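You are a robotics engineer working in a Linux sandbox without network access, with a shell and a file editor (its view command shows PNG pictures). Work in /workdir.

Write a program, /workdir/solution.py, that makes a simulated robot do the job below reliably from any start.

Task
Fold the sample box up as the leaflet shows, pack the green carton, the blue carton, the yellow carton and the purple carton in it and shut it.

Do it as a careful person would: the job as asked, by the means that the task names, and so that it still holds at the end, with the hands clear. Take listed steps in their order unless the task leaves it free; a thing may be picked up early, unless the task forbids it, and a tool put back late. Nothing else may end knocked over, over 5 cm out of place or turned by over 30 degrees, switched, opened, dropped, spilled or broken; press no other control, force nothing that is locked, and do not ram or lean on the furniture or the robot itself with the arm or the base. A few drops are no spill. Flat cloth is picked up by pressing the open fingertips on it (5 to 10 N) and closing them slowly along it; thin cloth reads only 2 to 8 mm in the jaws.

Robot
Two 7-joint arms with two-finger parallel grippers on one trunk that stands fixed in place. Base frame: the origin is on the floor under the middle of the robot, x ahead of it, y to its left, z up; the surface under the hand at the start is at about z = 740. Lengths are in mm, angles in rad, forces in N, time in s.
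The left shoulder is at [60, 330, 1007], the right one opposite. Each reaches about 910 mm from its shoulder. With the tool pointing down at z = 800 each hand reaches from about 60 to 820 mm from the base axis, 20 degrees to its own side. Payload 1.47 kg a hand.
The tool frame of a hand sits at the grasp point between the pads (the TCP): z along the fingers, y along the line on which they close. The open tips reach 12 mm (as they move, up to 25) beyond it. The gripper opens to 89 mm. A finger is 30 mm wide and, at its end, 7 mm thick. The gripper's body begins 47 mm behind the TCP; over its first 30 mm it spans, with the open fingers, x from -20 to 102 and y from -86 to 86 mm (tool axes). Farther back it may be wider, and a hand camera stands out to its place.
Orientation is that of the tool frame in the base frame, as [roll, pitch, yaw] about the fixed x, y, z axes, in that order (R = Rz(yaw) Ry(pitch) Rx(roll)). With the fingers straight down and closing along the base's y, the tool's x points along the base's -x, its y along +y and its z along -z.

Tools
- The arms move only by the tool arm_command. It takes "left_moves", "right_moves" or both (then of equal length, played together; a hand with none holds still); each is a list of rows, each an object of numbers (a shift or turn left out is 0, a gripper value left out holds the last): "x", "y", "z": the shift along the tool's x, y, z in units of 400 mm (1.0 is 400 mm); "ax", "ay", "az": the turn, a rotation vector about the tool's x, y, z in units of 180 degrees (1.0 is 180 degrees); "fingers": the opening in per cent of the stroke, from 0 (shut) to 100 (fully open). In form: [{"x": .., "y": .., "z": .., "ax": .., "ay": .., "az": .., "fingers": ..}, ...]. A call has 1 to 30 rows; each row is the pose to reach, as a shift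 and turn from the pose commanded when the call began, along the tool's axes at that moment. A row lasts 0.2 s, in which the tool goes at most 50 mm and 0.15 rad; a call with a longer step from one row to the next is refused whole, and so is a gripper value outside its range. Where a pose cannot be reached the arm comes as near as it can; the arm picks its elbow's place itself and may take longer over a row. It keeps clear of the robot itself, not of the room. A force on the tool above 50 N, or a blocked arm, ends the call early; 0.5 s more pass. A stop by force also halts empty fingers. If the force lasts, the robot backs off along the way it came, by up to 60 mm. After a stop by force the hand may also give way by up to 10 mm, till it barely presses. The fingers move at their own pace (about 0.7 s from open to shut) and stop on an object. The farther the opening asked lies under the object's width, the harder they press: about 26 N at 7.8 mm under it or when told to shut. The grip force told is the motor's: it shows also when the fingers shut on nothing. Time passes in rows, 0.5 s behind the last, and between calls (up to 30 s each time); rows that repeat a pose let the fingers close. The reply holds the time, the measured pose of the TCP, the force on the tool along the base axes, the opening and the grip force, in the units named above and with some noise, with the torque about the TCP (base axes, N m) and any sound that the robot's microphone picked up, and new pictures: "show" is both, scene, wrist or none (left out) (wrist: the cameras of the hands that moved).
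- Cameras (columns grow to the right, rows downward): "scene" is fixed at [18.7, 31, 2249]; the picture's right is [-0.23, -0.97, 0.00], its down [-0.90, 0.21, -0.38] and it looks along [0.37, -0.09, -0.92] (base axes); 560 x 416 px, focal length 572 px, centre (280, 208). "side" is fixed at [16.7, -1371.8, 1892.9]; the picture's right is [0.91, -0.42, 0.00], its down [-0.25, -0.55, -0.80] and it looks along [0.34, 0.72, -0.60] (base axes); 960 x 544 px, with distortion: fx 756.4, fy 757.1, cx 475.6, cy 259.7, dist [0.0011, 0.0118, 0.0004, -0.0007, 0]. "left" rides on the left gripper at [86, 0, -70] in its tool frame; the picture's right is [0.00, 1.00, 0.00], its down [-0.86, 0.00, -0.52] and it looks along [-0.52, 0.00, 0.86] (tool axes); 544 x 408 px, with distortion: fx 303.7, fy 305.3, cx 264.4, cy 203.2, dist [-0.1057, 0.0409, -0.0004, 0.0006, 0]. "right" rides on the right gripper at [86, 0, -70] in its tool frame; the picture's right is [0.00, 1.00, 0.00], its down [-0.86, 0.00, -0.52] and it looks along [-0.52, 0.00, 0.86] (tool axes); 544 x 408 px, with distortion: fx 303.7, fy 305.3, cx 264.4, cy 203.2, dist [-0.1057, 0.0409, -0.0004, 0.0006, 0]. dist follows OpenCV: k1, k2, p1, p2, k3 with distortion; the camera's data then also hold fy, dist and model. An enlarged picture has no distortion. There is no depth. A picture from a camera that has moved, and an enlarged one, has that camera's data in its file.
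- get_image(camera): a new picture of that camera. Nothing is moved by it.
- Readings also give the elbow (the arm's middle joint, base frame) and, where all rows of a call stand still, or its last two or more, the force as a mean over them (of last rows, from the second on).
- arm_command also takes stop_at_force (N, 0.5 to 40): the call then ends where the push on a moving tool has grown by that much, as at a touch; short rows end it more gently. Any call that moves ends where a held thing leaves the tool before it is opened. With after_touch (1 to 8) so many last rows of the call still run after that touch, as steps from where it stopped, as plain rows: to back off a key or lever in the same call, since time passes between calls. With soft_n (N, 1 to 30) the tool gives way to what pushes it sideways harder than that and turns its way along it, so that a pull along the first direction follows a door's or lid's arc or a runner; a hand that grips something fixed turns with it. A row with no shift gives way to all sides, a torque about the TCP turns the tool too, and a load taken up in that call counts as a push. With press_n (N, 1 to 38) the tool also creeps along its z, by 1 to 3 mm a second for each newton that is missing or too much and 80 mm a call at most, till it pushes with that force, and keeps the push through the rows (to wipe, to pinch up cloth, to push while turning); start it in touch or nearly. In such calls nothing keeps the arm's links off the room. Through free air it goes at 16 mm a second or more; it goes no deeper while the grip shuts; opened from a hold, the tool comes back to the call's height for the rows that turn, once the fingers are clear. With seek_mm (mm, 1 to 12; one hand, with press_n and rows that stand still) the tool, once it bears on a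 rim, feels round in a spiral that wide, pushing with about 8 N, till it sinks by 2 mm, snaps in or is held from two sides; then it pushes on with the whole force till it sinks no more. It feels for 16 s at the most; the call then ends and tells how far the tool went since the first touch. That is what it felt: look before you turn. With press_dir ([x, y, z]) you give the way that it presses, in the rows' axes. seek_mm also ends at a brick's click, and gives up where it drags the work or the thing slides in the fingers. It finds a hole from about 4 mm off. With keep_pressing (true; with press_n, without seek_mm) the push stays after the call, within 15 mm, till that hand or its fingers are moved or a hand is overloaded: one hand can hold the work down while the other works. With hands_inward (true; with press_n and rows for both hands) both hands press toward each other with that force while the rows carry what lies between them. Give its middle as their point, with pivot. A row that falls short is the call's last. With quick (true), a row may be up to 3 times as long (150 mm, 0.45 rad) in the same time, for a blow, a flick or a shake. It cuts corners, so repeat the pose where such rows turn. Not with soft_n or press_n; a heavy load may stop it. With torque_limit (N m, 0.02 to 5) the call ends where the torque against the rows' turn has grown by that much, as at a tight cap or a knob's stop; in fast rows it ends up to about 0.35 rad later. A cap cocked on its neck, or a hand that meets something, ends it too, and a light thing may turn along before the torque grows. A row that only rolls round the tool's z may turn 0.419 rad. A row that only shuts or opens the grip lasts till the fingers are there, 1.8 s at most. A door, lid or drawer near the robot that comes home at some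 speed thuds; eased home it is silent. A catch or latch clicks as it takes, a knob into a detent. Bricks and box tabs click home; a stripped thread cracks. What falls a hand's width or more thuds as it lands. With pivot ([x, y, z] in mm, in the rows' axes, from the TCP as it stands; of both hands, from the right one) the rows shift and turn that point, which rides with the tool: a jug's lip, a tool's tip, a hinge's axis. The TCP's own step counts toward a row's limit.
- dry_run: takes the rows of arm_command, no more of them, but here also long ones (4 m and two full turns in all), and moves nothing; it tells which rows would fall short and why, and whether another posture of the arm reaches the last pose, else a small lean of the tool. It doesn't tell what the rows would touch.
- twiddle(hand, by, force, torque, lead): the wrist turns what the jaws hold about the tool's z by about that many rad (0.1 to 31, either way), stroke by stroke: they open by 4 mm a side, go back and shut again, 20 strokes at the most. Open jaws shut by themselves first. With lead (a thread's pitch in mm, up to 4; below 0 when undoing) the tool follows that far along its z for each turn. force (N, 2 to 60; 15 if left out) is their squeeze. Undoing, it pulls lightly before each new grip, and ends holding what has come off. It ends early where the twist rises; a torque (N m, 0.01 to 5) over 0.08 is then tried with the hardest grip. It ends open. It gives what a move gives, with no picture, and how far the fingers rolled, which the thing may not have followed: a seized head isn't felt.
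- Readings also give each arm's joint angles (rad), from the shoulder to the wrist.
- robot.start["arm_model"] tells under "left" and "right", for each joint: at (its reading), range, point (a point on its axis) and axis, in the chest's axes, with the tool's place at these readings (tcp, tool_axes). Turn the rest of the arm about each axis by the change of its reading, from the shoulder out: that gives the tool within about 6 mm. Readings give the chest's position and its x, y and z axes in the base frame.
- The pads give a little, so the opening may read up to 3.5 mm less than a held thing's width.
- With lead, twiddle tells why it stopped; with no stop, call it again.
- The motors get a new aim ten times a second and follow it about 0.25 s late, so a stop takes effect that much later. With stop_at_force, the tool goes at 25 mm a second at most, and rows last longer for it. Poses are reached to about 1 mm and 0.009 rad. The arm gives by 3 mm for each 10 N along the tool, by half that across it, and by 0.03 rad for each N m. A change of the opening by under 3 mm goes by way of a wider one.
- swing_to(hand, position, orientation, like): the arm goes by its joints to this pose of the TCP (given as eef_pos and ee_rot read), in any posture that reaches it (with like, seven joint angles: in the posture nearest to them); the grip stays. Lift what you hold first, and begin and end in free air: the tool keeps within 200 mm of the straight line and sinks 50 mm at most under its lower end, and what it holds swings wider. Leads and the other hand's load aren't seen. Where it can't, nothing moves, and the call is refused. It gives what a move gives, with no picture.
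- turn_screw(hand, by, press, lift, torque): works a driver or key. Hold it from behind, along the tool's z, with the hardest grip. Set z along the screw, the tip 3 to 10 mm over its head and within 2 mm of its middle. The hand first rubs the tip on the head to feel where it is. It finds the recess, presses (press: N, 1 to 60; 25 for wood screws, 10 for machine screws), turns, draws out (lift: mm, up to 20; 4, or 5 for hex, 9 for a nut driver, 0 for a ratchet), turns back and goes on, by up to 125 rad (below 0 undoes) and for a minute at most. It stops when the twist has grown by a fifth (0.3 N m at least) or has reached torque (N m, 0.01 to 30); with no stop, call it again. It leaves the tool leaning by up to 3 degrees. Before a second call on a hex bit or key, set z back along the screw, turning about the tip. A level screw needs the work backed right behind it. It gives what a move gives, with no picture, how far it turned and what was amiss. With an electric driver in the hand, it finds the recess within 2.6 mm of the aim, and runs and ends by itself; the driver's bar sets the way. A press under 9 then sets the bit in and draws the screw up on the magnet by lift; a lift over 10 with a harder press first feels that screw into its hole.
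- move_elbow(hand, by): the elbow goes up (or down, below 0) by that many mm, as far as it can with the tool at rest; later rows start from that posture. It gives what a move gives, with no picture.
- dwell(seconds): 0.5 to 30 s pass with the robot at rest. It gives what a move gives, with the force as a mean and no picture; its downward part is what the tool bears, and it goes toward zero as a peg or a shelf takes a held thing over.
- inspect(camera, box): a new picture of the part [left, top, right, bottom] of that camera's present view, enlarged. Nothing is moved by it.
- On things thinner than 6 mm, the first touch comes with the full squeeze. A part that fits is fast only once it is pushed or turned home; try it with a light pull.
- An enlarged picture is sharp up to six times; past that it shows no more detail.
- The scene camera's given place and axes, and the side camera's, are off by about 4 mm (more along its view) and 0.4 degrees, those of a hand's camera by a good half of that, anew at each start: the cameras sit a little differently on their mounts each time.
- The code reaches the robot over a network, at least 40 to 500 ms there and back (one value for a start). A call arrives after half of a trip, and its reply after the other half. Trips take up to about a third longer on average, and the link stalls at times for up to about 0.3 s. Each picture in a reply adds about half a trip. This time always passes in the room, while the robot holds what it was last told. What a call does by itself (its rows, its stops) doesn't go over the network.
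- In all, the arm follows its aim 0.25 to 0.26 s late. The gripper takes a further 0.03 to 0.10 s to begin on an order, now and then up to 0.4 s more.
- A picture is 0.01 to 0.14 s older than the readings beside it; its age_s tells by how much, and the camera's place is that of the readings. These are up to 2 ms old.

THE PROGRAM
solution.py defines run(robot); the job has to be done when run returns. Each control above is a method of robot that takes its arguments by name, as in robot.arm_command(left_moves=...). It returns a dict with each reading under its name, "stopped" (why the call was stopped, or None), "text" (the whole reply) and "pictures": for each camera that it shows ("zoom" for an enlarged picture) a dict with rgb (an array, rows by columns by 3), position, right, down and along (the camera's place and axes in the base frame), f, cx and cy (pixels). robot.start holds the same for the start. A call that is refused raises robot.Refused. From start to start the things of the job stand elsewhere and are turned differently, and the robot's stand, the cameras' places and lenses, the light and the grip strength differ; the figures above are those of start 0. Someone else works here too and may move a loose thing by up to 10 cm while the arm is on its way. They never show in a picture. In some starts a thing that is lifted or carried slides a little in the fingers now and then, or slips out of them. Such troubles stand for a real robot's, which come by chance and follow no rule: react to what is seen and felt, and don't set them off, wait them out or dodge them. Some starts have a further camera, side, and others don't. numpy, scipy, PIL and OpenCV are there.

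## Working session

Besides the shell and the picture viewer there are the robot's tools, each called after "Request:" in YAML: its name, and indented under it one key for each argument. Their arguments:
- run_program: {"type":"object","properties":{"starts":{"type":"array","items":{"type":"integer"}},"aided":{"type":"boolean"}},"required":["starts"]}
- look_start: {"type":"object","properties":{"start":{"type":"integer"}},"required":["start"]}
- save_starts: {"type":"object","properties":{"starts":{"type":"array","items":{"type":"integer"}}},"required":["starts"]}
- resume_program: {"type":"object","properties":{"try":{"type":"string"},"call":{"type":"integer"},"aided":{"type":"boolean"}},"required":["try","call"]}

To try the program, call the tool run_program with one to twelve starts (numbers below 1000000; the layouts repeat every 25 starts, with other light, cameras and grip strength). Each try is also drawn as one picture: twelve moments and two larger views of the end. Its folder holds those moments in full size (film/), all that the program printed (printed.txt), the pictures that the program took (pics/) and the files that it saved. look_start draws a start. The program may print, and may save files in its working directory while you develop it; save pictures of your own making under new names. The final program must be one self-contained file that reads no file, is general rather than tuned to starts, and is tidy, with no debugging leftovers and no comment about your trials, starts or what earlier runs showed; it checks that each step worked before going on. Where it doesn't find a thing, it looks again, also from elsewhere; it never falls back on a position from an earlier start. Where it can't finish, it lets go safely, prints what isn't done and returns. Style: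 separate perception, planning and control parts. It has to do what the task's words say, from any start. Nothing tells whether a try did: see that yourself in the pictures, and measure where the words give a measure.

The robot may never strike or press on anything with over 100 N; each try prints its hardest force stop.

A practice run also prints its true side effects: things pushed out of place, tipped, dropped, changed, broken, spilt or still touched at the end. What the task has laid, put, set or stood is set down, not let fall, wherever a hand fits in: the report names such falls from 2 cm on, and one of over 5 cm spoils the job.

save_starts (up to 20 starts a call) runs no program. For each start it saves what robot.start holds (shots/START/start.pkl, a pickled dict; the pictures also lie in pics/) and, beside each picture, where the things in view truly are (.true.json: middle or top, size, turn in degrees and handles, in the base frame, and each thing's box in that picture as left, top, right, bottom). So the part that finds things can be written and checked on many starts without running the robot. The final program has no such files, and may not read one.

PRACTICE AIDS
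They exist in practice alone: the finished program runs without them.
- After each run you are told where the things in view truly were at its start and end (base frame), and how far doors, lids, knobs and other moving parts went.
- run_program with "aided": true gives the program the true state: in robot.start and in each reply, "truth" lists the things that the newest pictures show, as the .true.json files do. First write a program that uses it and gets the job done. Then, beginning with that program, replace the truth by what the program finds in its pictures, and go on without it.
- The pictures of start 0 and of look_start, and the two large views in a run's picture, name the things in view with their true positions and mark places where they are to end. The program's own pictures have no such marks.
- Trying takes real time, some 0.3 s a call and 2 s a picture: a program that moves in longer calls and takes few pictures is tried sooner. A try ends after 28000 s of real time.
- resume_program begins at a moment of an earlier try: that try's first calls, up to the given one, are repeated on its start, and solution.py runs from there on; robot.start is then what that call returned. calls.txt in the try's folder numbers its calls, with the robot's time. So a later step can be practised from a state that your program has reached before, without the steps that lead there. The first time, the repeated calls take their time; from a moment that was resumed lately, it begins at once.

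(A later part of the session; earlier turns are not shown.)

```bash
cd /workdir && cat dev/p6_job.py && cat dev/x_roll.py && cat dev/b.sh && cat dev/hooks.py
```

```text
# =============================================================================
# The job
# =============================================================================

SURVEYS = [[(430, 170, 17), (660, 170, 32)], [(340, 260, 12), (560, 280, 25)], [(520, 130, 20), (730, 240, 35)]]
LID_PARTS = ("lid", "flap", "left wing", "right wing")
FRONT_LOCKED = {"front": 89, "top": 92, "inner": 86}
FRONT_RAISED = [{"front": a, "top": 0.8 * a} for a in (50, 60, 70, 40, 30, 20, 10, 0)]
FRONT_STATES = [FRONT_LOCKED] + [{**state, "inner": a} for a in (2, 30, 60) for state in FRONT_RAISED]
LID_STATES = [{"back": a, "lid": b} for a, b in ((87, 92), (85, 75), (75, 70), (62, 58), (52, 50), (45, 38), (38, 28), (28, 28),
                                                 (20, 27), (14, 26), (12, 20), (10, 15), (6, 10), (3, 5), (0, 0))]
LID_LOOSE = {"back": 6, "lid": 8}


class Job:
    """What is known of the scene, and the steps. A step returns whether it is seen to be done."""

    def __init__(self, robot):
        self.hands = Folder(robot)
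        self.mounts = {hand: np.zeros(6) for hand in HANDS}
        self.overview, self.bench, self.box, self.lost = [], None, None, False
        self.folds, self.cartons, self.packed = {}, {}, []

    def steps(self):
        return [("find the box and the cartons", self.take_stock),
                ("lay the blank out at the front of the bench", self.lay_out),
                *[(f"fold the {h} side up", partial(self.fold_side, h)) for h in HANDS[::-1]],
                *[(f"fold the {h} ears in", partial(self.fold_ears, h)) for h in HANDS],
                ("roll the front wall into its slots", self.fold_front),
                ("fold the back wall up", self.fold_back),
                ("fold the flap", self.fold_flap),
                *[(f"fold the {h} wing", partial(self.fold_wing, h)) for h in HANDS[::-1]],
                *[(f"pack the {name} carton", partial(self.pack, list(SLOTS)[:i + 1])) for i, name in enumerate(SLOTS)],
                ("shut the lid", self.shut)]

    def attempt(self, step, tries=5):
        reason = "it was not seen to work"
        for count in range(tries):
            try:
                if self.lost:
                    self.find_box_again(count)
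                if step(count):
                    return
            except Setback as setback:
                reason = str(setback)
                self.hands.back_off()
        raise Trouble(reason)

    # ---- looking ----

    def picture(self, hand):
        reply = self.hands.take(self.hands.robot.get_image(camera=hand))
        return View(hand, reply["pictures"][hand], self.mounts[hand], self.hands.solids(hand))

    def survey(self, count):
        views = []
        for x, y, tilt in SURVEYS[count % len(SURVEYS)]:
            self.hands.travel({h: gaze((x, -SIGN[h] * y, TABLE_Z), 520, tilt) for h in HANDS}, 175)
            views += [self.picture(hand) for hand in HANDS]
        return views

    def locate_box(self, views, yaws):
        frame = search_box(views, self.folds, yaws)
        seen = frame and BoxSighting(views, frame, self.folds, self.lid_slack())
        if not (seen and seen.sure):
            raise Setback("the box was not found")
        self.box, self.folds, self.lost = seen.frame, seen.folds, False

    def find_box_again(self, count):
        self.hands.retire(*HANDS)
        views = self.survey(count - 1)
        for name in set(SLOTS) - set(self.packed):
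            self.cartons[name] = find_carton(views, name, self.bench) or self.cartons[name]
        self.locate_box(views, self.box.yaw + np.arange(-90, 91, 3))

    def find_carton_again(self, name):
        views = []
        for count in range(len(SURVEYS)):
            views += self.survey(count)
            found = find_carton(views, name, self.bench)
            if found:
                return found
        raise Trouble(f"the {name} carton was not found")

    def sight(self, hand, states=({},), loose=None, parts=PANELS, ahead=47, roll=15):
        """Look at the box with one hand and bring its frame and folds up to date. Returns the picture."""
        if OTHER[hand] not in self.hands.holds and not self.hands.load:
            self.hands.retire(OTHER[hand])
        target, views = self.box.to_base((0, ahead, 0)), []
        tilt = np.interp(target[0], (350, 550), (10, 22))
        for pose in (gaze(target, 360, tilt, SIGN[hand] * roll), gaze(target, 420, tilt + 10, SIGN[hand] * (roll + 8))):
            self.hands.travel({hand: pose}, self.clearance())
            views.append(self.picture(hand))
            folds = likeliest_folds(views, self.box, [{**self.folds, **state} for state in states])
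            seen = BoxSighting(views, self.box, folds, loose or {}, parts)
            if seen.sure:
                self.box, self.folds = seen.frame, seen.folds
                return views[-1]
        self.lost = True
        raise Setback("the box is not where it was")

    def glance(self, hand, *cartons):
        """Make sure, from wherever the hand is, that the box hasn't been moved."""
        if not box_shows(self.picture(hand), self.box, self.folds, [*cartons, *self.other_cartons(None)]):
            self.lost = True
            raise Setback("the box is not where it was")

    def lid_slack(self):
        return LID_LOOSE if self.folds.get("back") else {}

    def clearance(self):
        return max(90, np.vstack(list(self.box_solids()))[:, 2].max() - TABLE_Z + 25)

    def box_solids(self):
        return box_solids(self.box, self.folds).values()

    def other_cartons(self, name):
        return [carton_solid(slot_frame(self.box, other) if other in self.packed else frame)
                for other, frame in self.cartons.items() if other != name]

    def standing_panels(self):
        return [solid for solid in self.box_solids() if solid[:, 2].max() > TABLE_Z + 7]

    # ---- getting ready ----

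    def take_stock(self, count):
        for hand in HANDS * 2 if count == 0 else ():
            ready = Pose((380, -330 * SIGN[hand], 1100), leaning(-X, 17, X))
            if abs(heading(hand, self.hands.pose(hand))) > 30 or np.linalg.norm(self.hands.pose(hand).p - ready.p) > 20:
                self.hands.swing(hand, ready)
        self.overview = self.overview[-4:] + self.survey(count)
        self.bench = Bench(self.overview)
        self.locate_box(self.overview, range(-180, 180, 3))
        self.cartons = {name: find_carton(self.overview, name, self.bench) for name in SLOTS}
        if None in self.cartons.values():
            return False
        self.bench.account_for([*self.box_solids(), *self.other_cartons(None)])
        return True

    def lay_out(self, count):
        self.align()
        views = []
        for hand in HANDS:
            self.hands.retire(OTHER[hand])
            s, target = SIGN[hand], self.box.to_base(MIDDLE)
            for distance, tilt, roll, turn in ((420, 17, 0, 0), (370, 5, 0, 80), (310, 8, 20, -45)):
                self.hands.travel({hand: gaze(target, distance + 20 * count, tilt, s * roll, s * turn)})
                views.append(self.picture(hand))
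        mounts = calibrate_cameras(views, self.box)
        if not mounts:
            self.sight("right")
            return False
        self.mounts = mounts
        self.box = BoxSighting(views, self.box, {}, {}).frame
        return True

    def askew(self):
        """Whether the box lies too far from where it is worked on."""
        goal = work_frame(self.bench)
        slack = (25, 25, 10) if self.folds.get("front", 0) > 80 else (6.5, 25, 4)
        return (np.abs((self.box.x - goal.x - 1.5, self.box.y - goal.y, wrap(self.box.yaw - goal.yaw))) > slack).any()

    def slides_to(self, goal):
        if not self.askew():
            return []
        if self.folds.get("front", 0) > 80:
            return [Tow(self.box, goal)]
        return plan_drags(self.box, goal, self.bench, WALL_EDGES if self.folds.get("right side", 0) > 60 else FLAT_EDGES)

    def align(self):
        """Slide the box to where it is worked on, unless it is there; cartons in the way are put aside."""
        goal = work_frame(self.bench)
        for _ in range(8):
            slides = self.slides_to(goal)
            zone = working_zone(self.bench, goal, [solid for slide in slides for solid in slide.swept(self.folds)])
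            in_the_way = [name for name, frame in self.cartons.items() if name not in self.packed
                          and (self.bench.plan.footprint([carton_solid(frame)]) & zone).any()]
            for name in in_the_way:
                self.park(name, zone)
            if not slides:
                return
            if not in_the_way:
                self.hands.retire(*HANDS)
                self.lost = True
                (self.hands.tow if isinstance(slides[0], Tow) else self.hands.slide)(slides[0], self.clearance())
                self.box, self.lost = slides[0].frames[-1], False
            self.sight("left" if self.box.y > goal.y + 1 else "right", loose=self.lid_slack())
        raise Trouble("the box could not be brought to the front of the bench")

    # ---- folding ----

    def hold_floor(self, hand, at, axes, force, **how):
        """Hold the floor down with one hand, and see with the other where the box has come to lie."""
        self.align()
        if not self.hands.holds_at(hand, at):
            self.hands.retire(OTHER[hand])
            self.hands.hold(hand, Hold(self.box, at, axes), force, self.clearance())
            self.sight(OTHER[hand], **how)

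    def hold_tray(self, hand, y):
        self.hold_floor(hand, (35 * SIGN[hand], y), leaning(SIGN[hand] * X, 22, Y), 24)

    def hold_lid(self, hand, force):
        at = (52 * SIGN[hand], 137)
        if self.hands.holds_at(hand, at):
            self.hands.bear(hand, force)
        else:
            axes = leaning(SIGN[hand] * X, 12, SIGN[hand] * X)
            self.hands.hold(hand, Hold(self.box, at, axes), force, self.clearance())
        self.folds.update(back=0, lid=0)

    def fold_up(self, hand, panel, hinge, length, radius, angle):
        out, flat = SIGN[hand] * X, self.folds.get(panel, 0) < 25
        if flat:
            self.hands.pry(hand, self.box, hinge, out, length, Y)
        self.hands.fold_over(hand, self.box, hinge, out, radius, Y, angle, 6, not flat)

    def fold_side(self, hand, count):
        side, ears = f"{hand} side", [f"{hand} back ear", f"{hand} front ear"]
        self.hold_tray(OTHER[hand], 0)
        self.fold_up(hand, side, (106.5 * SIGN[hand], 0), 35.1, 29, 176)
        states = [{side: a, **dict.fromkeys(ears, -42 if a > 60 else 0)} for a in range(94, -1, -6)]
        self.sight(hand, states, {side: 2, **dict.fromkeys(ears, 15)})
        return self.folds[side] > 86

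    def fold_ears(self, hand, count):
        ears = {f"{hand} back ear": 1, f"{hand} front ear": -1}
        self.hold_tray(OTHER[hand], 0 if hand == "left" else 20)
        jammed = [ear for ear, end in ears.items() if self.folds[ear] < 75 and not self.hands.fold_ear(hand, self.box, end)]
        self.folds[f"{hand} side"] = 89
        options = [(91, 30, 0, -42, -75)[ear in jammed:] for ear in ears]
        self.sight(hand, [dict(zip(ears, angles)) for angles in itertools.product(*options)])
        return all(self.folds[ear] > 75 for ear in ears)

    def fold_front(self, count):
        hands = self.hands
        self.hold_tray("left", 20)
        hands.bear("left", 35)
        if self.folds.get("front", 0) < 30:
            hands.raise_front(self.box)
            self.sight("right", FRONT_RAISED, {"front": 8, "top": 15})
            if self.folds["front"] < 30:
                return False
        if hands.roll_front(self.box, self.folds.get("inner", 0) > 20):
            hands.seat_front(self.box)
        self.sight("right", FRONT_STATES, {"front": 5})
        return self.folds["front"] > 80

    def fold_back(self, count):
        hands, lid = self.hands, {"states": LID_STATES[4:], "loose": LID_LOOSE}
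        self.hold_floor("left", (-30, -22), leaning(-X, 12, -X), 30, **lid)
        if lid_edge(self.folds)[1] < 60:
            hands.pry_lid(self.box)
            self.sight("right", **lid)
            if lid_edge(self.folds)[1] < 60:
                return False
        if not hands.raise_back(self.box, lid_edge(self.folds)):
            hands.move({"right": hands.aim["right"].opened(60)})
            hands.move({"right": hands.aim["right"].at_least(190)})
            self.sight("right", **lid)
            return False
        self.hold_lid("left", 14)
        hands.crease_flap(self.box)
        self.folds["flap"] = 52
        return True

    def sight_lid(self, hand, panel, angles):
        self.sight(hand, [{panel: a} for a in angles], {panel: 6}, LID_PARTS, 140, 12)

    def fold_flap(self, count):
        self.hold_lid("left", 31)
        if count:
            self.hands.fold_over("right", self.box, (35, 202.1), Y, 22, X, 118 + 10 * count, 1, True)
        self.sight_lid("right", "flap", range(92, 0, -8))
        return self.folds["flap"] > 35

    def fold_wing(self, hand, count):
        wing = f"{hand} wing"
        ready = self.hands.holds_at(OTHER[hand], (-52 * SIGN[hand], 137))
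        self.hold_lid(OTHER[hand], 31)
        if not ready:
            self.hands.release(hand)
            self.sight_lid(hand, wing, [self.folds.get(wing, 0)])
        self.fold_up(hand, wing, (102 * SIGN[hand], 155), 27, 22, 178)
        self.sight_lid(hand, wing, range(96, -1, -6))
        return self.folds[wing] > 86

    def let_lid_rise(self):
        self.hands.retire(*HANDS)
        self.sight("right", LID_STATES[4:-1], LID_LOOSE)

    # ---- packing ----

    def floor_under(self, carton):
        return CARD * (np.abs(self.box.from_base(carton.origin))[:2] < (105, 57)).all()

    def take_up(self, name, plan):
        """Hover over a carton, see how it lies now and pick it up. plan(carton) gives the grip and
        the place to take it to, and these are returned."""
        for _ in range(4):
            carton = self.cartons[name]
            grip, place = plan(carton)
            self.hands.retire(OTHER[grip.hand])
            self.hands.travel({grip.hand: grip.pose(carton, 80, 18)}, self.clearance())
            view = self.picture(grip.hand)
            seen = (carton_shows(view, name, carton) and fit_carton([view], carton)) or find_carton([view], name, self.bench)
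            near = seen and math.hypot(seen.x - carton.x, seen.y - carton.y) < 12 and abs(wrap(seen.yaw - carton.yaw, 180)) < 12
            seen = seen or self.find_carton_again(name)
            self.cartons[name] = Frame(seen.x, seen.y, carton.yaw + wrap(seen.yaw - carton.yaw, 180))
            if near:
                self.hands.pick(grip, self.cartons[name], self.floor_under(seen))
                return grip, place
        raise Setback(f"the {name} carton is not where it was")

    def park(self, name, zone):
        grip, place = self.take_up(name, lambda carton: plan_parking(
            carton, self.other_cartons(name), self.standing_panels(), self.bench, zone))
        self.hands.carry(grip, place)
        if not self.hands.put(grip, place, 0, grip.gap):
            raise Setback("the place for a carton is not free")
        self.cartons[name] = place

    def packing_plan(self, name, carton):
        grips = carton_grips(carton, self.other_cartons(name) + self.standing_panels(), self.bench, (0, 180))
        return (grips[0], None) if grips else None

    def pack(self, names, count):
        """Put in whichever of these cartons is not yet in the box."""
        return all(name in self.packed or self.put_in(name) for name in names) and set(names) <= set(self.packed)

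    def put_in(self, name):
        hands = self.hands
        if hands.holds or self.folds["back"] == 0:
            self.let_lid_rise()
        if self.floor_under(self.cartons[name]):
            if self.in_its_place(name, "right"):
                return True
            self.cartons[name] = self.find_carton_again(name)
        if self.askew():
            self.align()
        if not self.packing_plan(name, self.cartons[name]):
            self.park(name, working_zone(self.bench, self.box, []))
        grip, _ = self.take_up(name, lambda carton: self.packing_plan(name, carton) or self.give_way(name))
        across = self.box.from_base(self.cartons[name].origin)[0]
        slot = slot_frame(self.box, name, grip)
        hands.carry(grip, Frame(*self.box.to_base((math.copysign(210, across), 0, 0))[:2], slot.yaw))
        if (across > 0) == (grip.hand == "right"):
            self.sight(OTHER[grip.hand], loose=LID_LOOSE)
            hands.retire(OTHER[grip.hand])
        slot = slot_frame(self.box, name, grip)
        hands.carry(grip, slot)
        self.glance(grip.hand, carton_solid(slot) + hands.CARRY_HEIGHT * Z)
        if not hands.put(grip, slot, CARD, 6):
            raise Setback(f"the {name} carton does not go into its place")
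        self.cartons[name] = slot
        return self.in_its_place(name, grip.hand)

    def in_its_place(self, name, hand):
        view = self.sight(hand, loose=LID_LOOSE, ahead=20, roll=8)
        self.packed = [n for n in self.packed + [name] if carton_shows(view, n, slot_frame(self.box, n))]
        return name in self.packed

    @staticmethod
    def give_way(name):
        raise Setback(f"the {name} carton can't be taken by its ends")

    def shut(self, count):
        if count:
            self.sight("right", LID_STATES, LID_LOOSE)
        if self.folds["back"] + self.folds["lid"] < 115:
            self.align()
        if count and self.folds["back"] + self.folds["lid"] < 75:
            for hand in HANDS[::-1]:
                self.fold_wing(hand, count)
            self.let_lid_rise()
        self.hands.retire(*HANDS)
        closer = Closer(self.hands, self.box, lid_edge(self.folds))
        closer.approach()
        self.glance("left")
        closer.swing_over()
        closer.back_up()
        closer.tuck()
        self.folds.update(LID_STATES[0])
        self.hands.retire("left")
        self.sight("right", LID_STATES, {"lid": 5, "back": 1}, ahead=10, roll=45)
        self.hands.retire(*HANDS)
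        return self.folds["back"] + self.folds["lid"] > 174


def run(robot):
    job = Job(robot)
    steps = job.steps()
    for index, (what, step) in enumerate(steps):
        try:
            job.attempt(step)
        except (Trouble, robot.Refused) as trouble:
            print(f"Could not {what}: {trouble}.")
            print("Not done: " + "; ".join(text for text, _ in steps[index:]) + ".")
            with contextlib.suppress(Trouble, robot.Refused):
                job.hands.back_off()
            return
    print("The box is folded, packed and shut.")

KEYS=('front','top','inner','left side','right side','left front ear','right front ear')
def _roll(self, box, curled):
    A=lambda: angles(_S['job'],('left',),KEYS)
    def pad(y, z, width=50, lean=28):
        return box.tip((50, y, z), leaning(-Y, lean, -X), width, Y)
    way = ((-100, 62), (-75, 66), (-56, 66), (-40, 60), (-29, 50), (-24, 38, 46, 22), (-24, 29, 44, 10), (-26, 20, 44, -2))
    self.travel({"right": pad(*way[0])})
    self.move({"right": [pad(*p) for p in way[1:] + ((-30, 11, 42, -15), (-35, 5, 38, -15))]}, step=5, rest=2); A()
    for y, z, lean in STEPS:
        self.move({"right": pad(y, z, 0, lean)}, step=5, rest=2); A()
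        if self.width("right") < 15: break
    clicks, met = self.clicks, self.width("right") < 20
    for z in range(9, -8, -4) if met else ():
        self.move({"right": pad(-56, z, 0, 0)}, step=4, rest=2); A()
        if self.clicks > clicks or self.force("right")[2] > 36 or self.fingertip("right")[2] < TABLE_Z + 4.5:
            break
    self.move({"right": self.aim["right"].opened(self.width("right") + 12)})
    self.move({"right": [pad(-45, z, 22 if met else 44, 0) for z in (10, 70)]}, step=15); A()
    return met
Folder.roll_front=_roll
def _ear(self, hand, box, end):
    def pad(x, y, z=9, width=32):
        return box.tip((SIGN[hand] * x, end * y, z), leaning(X, 0, Y), width, -SIGN[hand] * X)
    way = ((148, 62), (143, 81), (131, 94, 8), (105, 95, 7), (92, 88), (82, 76, 13), (77, 66, 17), (77, 52, 20), (77, 26))
    A=lambda: angles(_S['job'],(OTHER[hand],),(hand+' side',hand+' front ear',hand+' back ear'))
    self.travel({hand: pad(148, 38)}, 60); A()
    if hand=='left' and end<0:
        for p in way: self.move({hand: pad(*p)}, step=9); A()
    else: self.move({hand: [pad(*p) for p in way]}, step=9)
    free = np.linalg.norm(self.force(hand)) < 6
    if free:
        self.move({hand: [pad(109 - w, 26, 9, w) for w in (27, 21.5, 16, 11)]}, rest=3); A()
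        self.move({hand: [pad(109 - w, 26, 9, w) for w in (16, 21.5, 27, 32)]}, step=15)
    self.move({hand: pad(77, 26, 60)}, step=15)
    return free
Folder.fold_ear=_ear
# usage: b.sh [final | STOP_AT MAX_TRIES]
cd /workdir; cat dev/p[1-6]_*.py > solution.py
if [ "$1" != final ]; then cat dev/hooks.py >> solution.py; echo "STOP_AT='$1'; MAX_TRIES=${2:-3}" >> solution.py; fi
python3 -m py_compile solution.py


# ---- dev hooks ----
import sys, pickle, time, traceback
np.set_printoptions(precision=1, suppress=True, linewidth=220)
_LOG = open('log.txt', 'w', buffering=1); _REC = []; _S = {'n': 0, 'truth': {}, 'fresh': set(), 't': 0, 'job': None}
def log(*a): print('%4d %5.0f' % (_S['n'], _S['t']), *a, file=_LOG)
_TN = {'front': 'front wall', 'top': 'wall top', 'inner': 'inner wall', 'back': 'back wall', 'flap': 'lid flap', 'left wing': 'left lid wing', 'right wing': 'right lid wing'}
def _ab(k): return {'lid': 'lid', 'flap': 'fl', 'front': 'fw', 'top': 'wt', 'inner': 'iw', 'back': 'bw'}.get(k) or ''.join(w[0] for w in k.split())
def _tbox():
    T = _S['truth']
    if 'sample box' not in T: return None
    t = T['sample box']; c = vec(*t['centre'][:2]); y0 = t['yaw']
    P = [((0, 0), c)] if 'sample box' in _S['fresh'] else []
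    pts = (('left side', (-106.5, 0)), ('right side', (106.5, 0)), ('front wall', (0, -59)), ('back wall', (0, 59)))
    if t['tilt'] > 8: P = []; pts = (('lid', (0, 94.1)), ('lid flap', (0, 202.1)))
    P += [(p, vec(*T[k]['pivot'][:2])) for k, p in pts if k in _S['fresh']]
    if not P: return None
    f = lambda v: np.r_[np.concatenate([rot_z(v[2])[:2, :2] @ vec(p) + v[:2] - q for p, q in P]), v[2] - y0]
    return Frame(*least_squares(f, [c[0], c[1], y0]).x)
class _Proxy:
    def __init__(s, r): s.r = r; s.start = r.start; s.Refused = r.Refused
    def __getattr__(s, name):
        def call(**k):
            _S['n'] += 1
            st = [f.name for f in traceback.extract_stack()[:-1] if f.name not in ('move', '<lambda>', 'attempt', 'run', '_attempt', '_run', '<listcomp>', '<module>') and f.filename == __file_name__]
            try: r = getattr(s.r, name)(**k)
            except s.Refused as e: log('REFUSED', name, e); raise
            _S['t'] = r.get('time_s', _S['t'])
            if r.get('truth'):
                new = {t['name'].replace('sample box ', ''): t for t in r['truth']}; _S['truth'].update(new); _S['fresh'] = set(new)
            j = _S['job']
            if name != 'get_image' and j:
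                j.hands.reading.update(r); B = j.box or Frame(0, 0, 0); out = []
                for h in HANDS:
                    mv = h + '_moves' in k or k.get('hand') == h
                    if mv: out.append('%s tip %s F %s w %.1f g %.0f q %s' % (h[0].upper(), B.from_base(j.hands.fingertip(h)), j.hands.force(h) @ B.R, j.hands.width(h), r[h + '_grip_force'], vec(*r[h + '_joint angles'])[[1, 2, 6]]))
                    elif h in j.hands.holds or np.linalg.norm(j.hands.force(h)) > 3: out.append('(%s F %s)' % (h[0], j.hands.force(h) @ B.R))
                log('  .', '/'.join(st[-2:]), name if name != 'arm_command' else '', ' '.join(out))
            for l in r['text'].split('\n'):
                if not l.startswith(('time_s', 'left_', 'right_', 'chest', 'left joints', 'right joints')) and 'times; it has' not in l and 'stops so far' not in l and l.strip() and l.strip() != 'taken': log('  !', l[:220])
            return r
        return call
__file_name__ = _Proxy.__init__.__code__.co_filename
_vi = View.__init__
def _view(s, camera, picture, mount, hidden):
    _vi(s, camera, picture, mount, hidden); s.n = _S['n']
    _REC.append(('view', s.n, camera, mount.copy(), [h.astype(np.float32) for h in hidden], {k: dict(_S['truth'][k]) for k in _S['fresh']}))
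View.__init__ = _view
_bs = BoxSighting.__init__
def _sight(s, views, frame, folds, loose, parts=PANELS):
    _bs(s, views, frame, folds, loose, parts); T = _tbox()
    err = '?' if T is None else vec(*T.from_base(s.frame.to_base((0, 47 if len(parts) > 5 else 150, 0)))[:2] - (0, 47 if len(parts) > 5 else 150), wrap(s.frame.yaw - T.yaw))
    a = []
    for k in PANELS:
        t = _S['truth'].get(_TN.get(k, k)) if _TN.get(k, k) in _S['fresh'] else None
        e = s.folds.get(k, 0)
        if k in loose or (t and 'now' in t and abs(t['now'] - e) > 4): a.append('%s=%.0f/%s' % (_ab(k), e, '%.0f' % t['now'] if t else '?'))
    log('SEE', 'ok' if s.sure else 'UNSURE', 'at %.0f %.0f %.1f' % (s.frame.x, s.frame.y, s.frame.yaw), 'moved', s.fit.values[:3], 'err', err, 'n %d sh %.2f st %.3f db %.2f' % (s.fit.support, s.fit.share, s.stray, s.fit.doubt[:2].max()), ' '.join(a))
    _REC.append(('box', [v.n for v in views], (frame.x, frame.y, frame.yaw), dict(folds), dict(loose), list(parts), T and (T.x, T.y, T.yaw)))
BoxSighting.__init__ = _sight
def _cerr(name, c):
    t = _S['truth'].get(name + ' carton')
    return None if not c else ('%.0f %.0f %.0f' % (c.x, c.y, c.yaw), t and vec(c.x - t['centre'][0], c.y - t['centre'][1], wrap(c.yaw - t['yaw'], 180)), t and (t['centre'][2], t['tilt']))
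_fc = find_carton
def find_carton(views, name, bench):
    c = _fc(views, name, bench); log('FIND', name, _cerr(name, c)); return c
_cs = carton_shows
def carton_shows(view, name, frame):
    r = _cs(view, name, frame); log('SHOWS', name, r, _cerr(name, frame)); _REC.append(('shows', view.n, name, (frame.x, frame.y, frame.yaw))); return r
_pk = Hands.pick
def _pick(s, grip, carton, floor):
    name = [n for n, c in _S['job'].cartons.items() if c is carton][0]; log('PICK', name, grip.hand, grip.span, _cerr(name, carton)); return _pk(s, grip, carton, floor)
Hands.pick = _pick
_af = Bench.account_for
def _acc(s, solids):
    _af(s, solids)
    if solids: log('BENCH front %.1f left %.0f right %.0f back %.0f' % (s.front, s.left, s.right, s.back))
Bench.account_for = _acc
_at = Job.attempt
def _attempt(s, step, tries=5):
    _S['job'] = s; name = getattr(step, 'func', step).__name__ + ' ' + ' '.join(a if isinstance(a, str) else a[-1] for a in getattr(step, 'args', ()))
    if name.strip() == STOP_AT: raise Trouble('dev stop')
    def wrapped(count):
        log('STEP', name, count); s.box and s.bench and None not in s.cartons.values() and _dump(s)
        if count: print('retry', name, count, 't', _S['t'])
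        try: r = step(count)
        except Trouble as e: log('SETBACK', e); print(' setback', e); raise
        if not r: log('NOT DONE', name)
        return r
    return _at(s, wrapped, min(tries, MAX_TRIES))
Job.attempt = _attempt
_run0 = run
def run(robot):
    try: _run0(_Proxy(robot))
    except Exception: log(traceback.format_exc()); print(traceback.format_exc()[-600:])
    finally: pickle.dump(_REC, open('rec.pkl', 'wb'))
import zlib, base64
def _dump(j):
    fr = lambda f: f and (f.x, f.y, f.yaw); b = j.bench
    d = dict(box=fr(j.box), folds=j.folds, cartons={k: fr(c) for k, c in j.cartons.items()}, packed=j.packed,
             holds={h: (fr(o.box), o.at, o.axes, o.load) for h, o in j.hands.holds.items()}, aim={h: (a.p, a.R, a.width) for h, a in j.hands.aim.items()},
             bench=b and {k: v for k, v in b.__dict__.items() if k != 'plan'})
    _REC.append(('state', _S['n'], base64.b64encode(zlib.compress(pickle.dumps(d))).decode()))
def _restore(j, blob):
    d = pickle.loads(zlib.decompress(base64.b64decode(blob))); j.box = Frame(*d['box']); j.folds = d['folds']; j.packed = d['packed']
    j.cartons = {k: Frame(*c) for k, c in d['cartons'].items()}
    for h, (b, at, axes, load) in d['holds'].items():
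        j.hands.holds[h] = Hold(Frame(*b), at, axes); j.hands.holds[h].load = load; j.hands.aim[h] = Pose(*d['aim'][h])
    j.bench = Bench.__new__(Bench); j.bench.__dict__.update(d['bench']); j.bench.plan = Plan((160, -700), (1000, 700), 2.0)
def angles(job, cams=('right',), keys=('front', 'top', 'inner')):
    for c in cams: job.hands.take(job.hands.robot.get_image(camera=c)); fresh = _S['fresh']
    T = _tbox(); log('ANG', ' '.join('%s=%s' % (_ab(k), '%.1f' % _S['truth'][_TN.get(k, k)]['now'] if _TN.get(k, k) in fresh else '?') for k in keys), T and 'box %.1f %.1f %.1f' % (T.x, T.y, T.yaw))
_bx = box_shows
def box_shows(view, frame, folds, cartons):
    mask = view.silhouette(box_solids(frame, folds).values()) > view.silhouette(cartons)
    log('GLANCE mat %.0f card %.0f ratio %.3f' % (view.mat[mask].sum(), view.card[mask].sum(), view.mat[mask].sum() / (1 + view.card[mask].sum())))
    _REC.append(('glance', view.n, (frame.x, frame.y, frame.yaw), dict(folds), cartons))
    return _bx(view, frame, folds, cartons)
```

```bash
cd /workdir && cat dev/p1_geometry.py dev/p2_model.py dev/p4_plan.py
```

```text
import contextlib
import itertools
import math
import re
from functools import partial

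import cv2
import numpy as np
from scipy.optimize import least_squares
from scipy.spatial.transform import Rotation

# =============================================================================
# Geometry
# =============================================================================

TABLE_Z = 740.0
STROKE = 88.9
FINGER_WIDTH = 30.0
HANDS = ("left", "right")
SIGN = {"left": -1, "right": 1}
OTHER = {"left": "right", "right": "left"}
X, Y, Z = np.eye(3)


class Trouble(Exception):
    """A step did not work and could not be put right."""


class Setback(Trouble):
    """A step was cut short and may be begun again."""


def vec(*v):
    return np.array(v, float).ravel()


def unit(v):
    v = np.asarray(v, float)
    return v / np.linalg.norm(v)


def sind(a):
    return math.sin(math.radians(a))


def cosd(a):
    return math.cos(math.radians(a))


def wrap(a, period=360.0):
    return (a + period / 2) % period - period / 2


def rot(axis, degrees):
    return Rotation.from_rotvec(unit(axis) * math.radians(degrees)).as_matrix()


def rot_z(degrees):
    c, s = cosd(degrees), sind(degrees)
    return np.array([[c, -s, 0], [s, c, 0], [0, 0, 1.0]])


def tool_axes(fingers, camera):
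    """Tool orientation from the way the fingers point and the side the camera is on."""
    z = unit(fingers)
    x = unit(vec(camera) - z * (vec(camera) @ z))
    return np.column_stack([x, np.cross(z, x), z])


def leaning(way, degrees, camera):
    """Fingers down, the wrist leaning that way."""
    return tool_axes(-unit(way) * sind(degrees) - Z * cosd(degrees), camera)


def azimuth(v):
    return math.degrees(math.atan2(v[1], v[0]))


def cuboid(low, high):
    return np.array(list(itertools.product(*zip(low, high))), float)


def tip_reach(width):
    """How far the fingertips stand beyond the TCP at this opening."""
    return math.sqrt(55.0 ** 2 - (width / 2 - 9.0) ** 2) - 30.0


class Pose:
    """A TCP pose in the base frame, with an opening in mm (None keeps the last)."""

    def __init__(self, p, R, width=None):
        self.p, self.R, self.width = vec(p), R, width

    def shifted(self, *d):
        return Pose(self.p + vec(*d), self.R, self.width)

    def at_least(self, height):
        """The same pose, raised if need be till the fingertips are this high over the table."""
        return self.shifted(0, 0, max(0.0, TABLE_Z + height + tip_reach(0) - self.p[2]))

    def opened(self, width):
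        return Pose(self.p, self.R, width)


class Frame:
    """An upright frame on the table top."""

    def __init__(self, x, y, yaw):
        self.x, self.y, self.yaw = float(x), float(y), float(yaw)
        self.origin, self.R = vec(x, y, TABLE_Z), rot_z(yaw)

    def to_base(self, points):
        return np.asarray(points, float) @ self.R.T + self.origin

    def from_base(self, points):
        return (np.asarray(points, float) - self.origin) @ self.R

    def moved(self, dx, dy, turn):
        return Frame(self.x + dx, self.y + dy, self.yaw + turn)

    def tip(self, point, axes, width, pad=None, corner=None):
        """The pose that puts the middle between the fingertips at a point of this frame. With pad it
        is the finger that lies in that direction, with corner the tip's corner in that direction."""
        p = vec(point) - axes[:, 2] * tip_reach(width)
        if pad is not None:
            p -= axes[:, 1] * np.sign(axes[:, 1] @ vec(pad)) * width / 2
        if corner is not None:
            p -= axes[:, 0] * np.sign(axes[:, 0] @ vec(corner)) * FINGER_WIDTH / 2
        return Pose(self.to_base(p), self.R @ axes, width)

# =============================================================================
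# The box and the cartons
# =============================================================================
# Box frame: origin under the middle of the floor, X to the right, Y toward the lid, Z up.

CARD = 3.0
MIDDLE = vec(0, 47, 0)
CARTON = vec(40, 70, 21)


def both_halves(points):
    return points + [(-x, y) for x, y in points[::-1]]


def panel_table():
    """name: (parent, point on the hinge, way from the hinge to the free edge, outline when flat)"""
    panels = {
        "floor": (None, (0, 0, 0), (0, 1, 0), both_halves([(106.5, -59), (106.5, 59)])),
        "front": ("floor", (0, -59, 1.5), (0, -1, 0), both_halves([(108.1, -94), (108.1, -59)])),
        "top": ("front", (0, -94, 1.5), (0, -1, 0), both_halves([(103.6, -100.8), (103.6, -94)])),
        "inner": ("top", (0, -100.8, 1.5), (0, -1, 0), both_halves([(100.7, -133.7), (103.4, -100.8)])),
        "back": ("floor", (0, 59, 1.5), (0, 1, 0), both_halves([(106.5, 59), (106.5, 94.1)])),
        "lid": ("back", (0, 94.1, 1.5), (0, 1, 0), both_halves([(103, 94.1), (103, 202.1)])),
        "flap": ("lid", (0, 202.1, 1.5), (0, 1, 0), both_halves([(97.5, 202.1), (85.3, 229.2)])),
    }
    for hand, s in SIGN.items():
        half = {
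            "side": ("floor", (106.5, 0, 1.5), (1, 0, 0), [(106.5, -56), (141.6, -56), (141.6, 56), (106.5, 56)]),
            "back ear": (hand + " side", (0, 55.6, 1.5), (0, 1, 0),
                         [(110.2, 55.6), (139.6, 55.6), (139.6, 78.6), (129.5, 98.5), (110.2, 98.5)]),
            "front ear": (hand + " side", (0, -55.6, 1.5), (0, -1, 0),
                          [(110.2, -55.6), (139.6, -55.6), (139.6, -79.6), (129.5, -100), (110.2, -100)]),
            "tab": ("inner", (0, -133.7, 1.5), (0, -1, 0),
                    [(40.9, -133.6), (76.4, -133.6), (73.8, -136.7), (43.6, -136.7)]),
            "wing": ("lid", (102, 0, 1.5), (1, 0, 0),
                     [(102, 101), (107.2, 102), (111.3, 104.5), (118.2, 111.3), (123.7, 120), (129, 130.3),
                      (129, 185.6), (102, 196.3)]),
        }
        for name, (parent, hinge, out, outline) in half.items():
            panels[f"{hand} {name}"] = (parent, vec(hinge) * (s, 1, 1), vec(out) * (s, 1, 1),
                                        [(s * x, y) for x, y in outline])
    return panels


PANELS = panel_table()


def slab(outline, height):
    return np.array([(x, y, z) for z in (0.0, height) for x, y in outline])


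def box_solids(frame, folds):
    """The corners of every panel in the base frame, for these fold angles in degrees."""
    placed = {None: (frame.R, frame.origin)}
    solids = {}
    for name, (parent, hinge, out, outline) in PANELS.items():
        R, p = placed[parent]
        if folds.get(name):
            turn = rot(np.cross(out, (0, 0, 1)), folds[name])
            R, p = R @ turn, p + R @ (vec(hinge) - turn @ vec(hinge))
        placed[name] = R, p
        solids[name] = slab(outline, CARD) @ R.T + p
    return solids


def carton_solid(frame, size=CARTON):
    w, l, h = size / (2, 2, 1)
    return frame.to_base(slab([(-w, -l), (w, -l), (w, l), (-w, l)], h))


# =============================================================================
# Planning
# =============================================================================

SHOULDERS = {hand: vec(60, -330 * s, 1007) for hand, s in SIGN.items()}
CAMERA = vec(86, 0, -70)
WRIST = 247.0
ROBOT_PLATE_X = 165.0
BLANK_RADIUS = 222.0
SLOTS = {"green": (-47, 27), "blue": (-47, -19), "yellow": (47, 27), "purple": (47, -19)}
FLAT_EDGES = [((-141.6, 30), (141.6, 30)), ((0, -133.7), (0, 229.2)), ((-141.6, -35), (141.6, -35)),
              ((-129, 158), (129, 158)), ((-59, -136.7), (-59, 229.2)), ((59, -136.7), (59, 229.2))]
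WALL_EDGES = [((-108, 10), (108, 10))]


def wrist_offset(hand, pose):
    return pose.p - WRIST * pose.R[:, 2] - SHOULDERS[hand]


def heading(hand, pose):
    """How far the camera is turned from pointing away from the shoulder; the wrist ends near 175."""
    return wrap(azimuth(pose.R[:, 0]) - azimuth(wrist_offset(hand, pose)))


def reaches(hand, pose):
    return np.linalg.norm(wrist_offset(hand, pose)) < 703 and abs(heading(hand, pose)) < 150


def gaze(target, distance, tilt, roll=0.0, turn=0.0, width=STROKE):
    """A pose that looks at a point, the fingers tilted forward, rolled to the left and turned."""
    axes = rot_z(turn) @ rot(X, roll) @ leaning(-X, tilt, X)
    return Pose(vec(target) - axes @ (distance * vec(-sind(22), 0, cosd(22)) + CAMERA), axes, width)


def rest_pose(hand):
    return Pose((490, -330 * SIGN[hand], TABLE_Z + 200), leaning(X, 20, X), STROKE)


def work_frame(bench):
    """Where the box is folded: lid away from the robot, the front edge just over the bench's."""
    return Frame(bench.front + np.interp(bench.front, (250, 400), (121, 85)), -20, -90)


def centred(middle, yaw):
    return Frame(*(middle[:2] - (rot_z(yaw) @ MIDDLE)[:2]), yaw)


def frames_between(stops):
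    frames = [stops[0]]
    for a, b in zip(stops, stops[1:]):
        start, end, turn = a.to_base(MIDDLE), b.to_base(MIDDLE), wrap(b.yaw - a.yaw)
        count = math.ceil(max(np.linalg.norm(end - start) / 20, abs(turn) / 5, 1))
        frames += [centred(start + (end - start) * k / count, a.yaw + turn * k / count) for k in range(1, count + 1)]
    return frames


class Drag:
    """One slide of the box, squeezed between a pad of each hand at two opposite edges."""

    SLANT = 55

    def __init__(self, frame, goal, pivot, edges):
        ends = sorted((vec(*end, 0) for end in edges), key=lambda end: frame.to_base(end)[1])
        way = unit(ends[1] - ends[0])
        self.grips = {"right": (ends[0], -way), "left": (ends[1], way)}
        self.camera = np.cross(way, Z)
        self.slant = wrap(azimuth(frame.R @ way) - 90)
        turn = wrap(goal.yaw - frame.yaw)
        part = np.clip(turn, min(0, -self.SLANT - self.slant), max(0, self.SLANT - self.slant))
        self.left_to_turn = abs(turn - part)
        stops = [centred(pivot, frame.yaw), centred(pivot, frame.yaw + part)] if abs(turn) > 12 else []
        self.frames = frames_between([frame, *stops] + [goal] * (not self.left_to_turn))

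    def pose(self, hand, frame, gap, height):
        end, out = self.grips[hand]
        return frame.tip(end + out * gap + Z * height, leaning(out, 6, self.camera), 40, out)

    def feasible(self):
        return abs(self.slant) < self.SLANT + 5 and all(
            reaches(hand, self.pose(hand, frame, 12, 0)) for hand in HANDS for frame in self.frames)

    def swept(self, folds):
        solids = [solid for frame in self.frames for solid in box_solids(frame, folds).values()]
        for frame, gap in [(frame, 0) for frame in self.frames] + [(self.frames[0], 12), (self.frames[-1], 12)]:
            solids += [frame.to_base(end + out * (gap + 6) + cuboid((-16, -16, 0), (16, 16, 0)))
                       for end, out in self.grips.values()]
        return solids


class Tow:
    """The slide of the box to the goal once its front wall is locked: one hand pinches that wall's top."""

    def __init__(self, frame, goal):
        self.frames = frames_between([frame, goal])
        self.hand = "left" if wrap(frame.yaw - goal.yaw) > 0 else "right"

    def pose(self, frame, width, height=0):
        return frame.tip((0, -55.5, 26.5 + height), leaning(X, 0, -SIGN[self.hand] * X), width)

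    def swept(self, folds):
        return [solid for frame in self.frames for solid in box_solids(frame, folds).values()]


def plan_drags(frame, goal, bench, edges):
    """The slides that bring the box to the goal; it is turned where it clears plate and leaflet."""
    pivot = vec(min(max(bench.front + 150, ROBOT_PLATE_X + BLANK_RADIUS), bench.back - BLANK_RADIUS), goal.y)
    drags = []
    while not drags or drags[-1].left_to_turn:
        options = [drag for drag in (Drag(frame, goal, pivot, e) for e in edges) if drag.feasible()]
        if not options or len(drags) > 4:
            raise Trouble("the box lies where the hands can't slide it")
        drags.append(min(options, key=lambda drag: round(drag.left_to_turn, 3)))
        frame = drags[-1].frames[-1]
    return drags


def working_zone(bench, goal, swept):
    """The part of the bench that the box and the fingers pass over."""
    room = [goal.to_base(cuboid((-203, -115, 0), (203, 115, 0))), goal.to_base(cuboid((-165, -160, 0), (165, 250, 0)))]
    return bench.plan.grown(bench.plan.footprint(swept + room), 8)


class Grip:
    """A way to hold a carton from above: by its ends or its sides, the wrist leaning to gain reach.
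    The fingers come down open by gap more than the carton needs."""

    def __init__(self, hand, turn, lean=0, gap=18):
        camera = rot_z(turn) @ X
        self.hand, self.axes, self.gap = hand, leaning(camera, lean, camera), gap
        self.span = CARTON[1] if turn % 180 == 0 else CARTON[0]

    def pose(self, carton, height, gap):
        return carton.tip((0, 0, 7 + height), self.axes, self.span).opened(self.span + gap)

    def fits(self, carton, obstacles, bench):
        pose, half = self.pose(carton, 0, 0), (self.span + self.gap) / 2
        tips = [pose.p + pose.R @ (x, s * y, 12) for x in (-15, 0, 15) for y in np.linspace(self.span / 2 + 4, half + 11, 4)
                for s in (-1, 1)]
        hulls = [cv2.convexHull(solid[:, :2].astype(np.float32)) for solid in obstacles]
        body = [pose.p + pose.R @ (x, y, 0) for x, y in ((55, -20), (55, 20), (-15, -50), (-15, 50), (20, -50), (20, 50))]
        return (reaches(self.hand, self.pose(carton, 60, 0)) and not bench.is_tall(body + tips)
                and all(cv2.pointPolygonTest(hull, (p[0], p[1]), True) < -3 for hull in hulls for p in tips))


def carton_grips(carton, obstacles, bench, turns=(0, 180, 90, 270)):
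    """The grips that fit a carton as it lies, best first."""
    hands = HANDS if carton.y > -20 else HANDS[::-1]
    grips = [Grip(hand, turn, lean, gap) for gap in (18, 8) for hand in hands for lean in (0, -6, 6, -12, 12)
             for turn in turns]
    return [grip for grip in grips if grip.fits(carton, obstacles, bench)]


def slot_frame(box, name, grip=None):
    """Where a carton goes in the box, turned so that the hand's camera faces the lid."""
    frame = Frame(*box.to_base((*SLOTS[name], 0))[:2], box.yaw + 90)
    return frame.moved(0, 0, 180) if grip and grip.axes[0, 0] < 0 else frame


def plan_parking(carton, others, obstacles, bench, zone):
    """A grip and the nearest free place outside the zone from which the carton can be packed."""
    plan = bench.plan
    free = (bench.bare & (zone == 0) & (plan.grown(plan.footprint(others), 32) == 0)).astype(np.uint8)
    places = []
    for yaw, room in ((0, (56, 86)), (90, (86, 56))):
        fitting = cv2.erode(free, np.ones([int(n / plan.cell) for n in room], np.uint8), borderValue=0)
        places += [Frame(x, y, yaw) for x, y, _ in plan.points[::5, ::5][fitting[::5, ::5] > 0]]
    places.sort(key=lambda place: math.hypot(place.x - carton.x, place.y - carton.y))
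    grips = carton_grips(carton, others + obstacles, bench)
    for place in places if grips else ():
        for grip, frame in itertools.product(grips, (place, place.moved(0, 0, 180))):
            if grip.fits(frame, others + obstacles, bench) and any(
                    Grip(hand, turn).fits(place, others, bench) for hand in HANDS for turn in (0, 180)):
                return grip, frame
    raise Trouble("there is no way to put a carton aside")


def lid_point(along, under, opening):
    """Y and Z of a point that far from the lid's hinge and under it, the lid open by that angle."""
    return vec(59 - along * cosd(opening) - under * sind(opening), 36.6 + along * sind(opening) - under * cosd(opening))


def lid_edge(folds):
    """Y and Z of the lid's free edge."""
    return Frame(0, 0, 0).from_base(box_solids(Frame(0, 0, 0), folds)["lid"][1])[1:]
```

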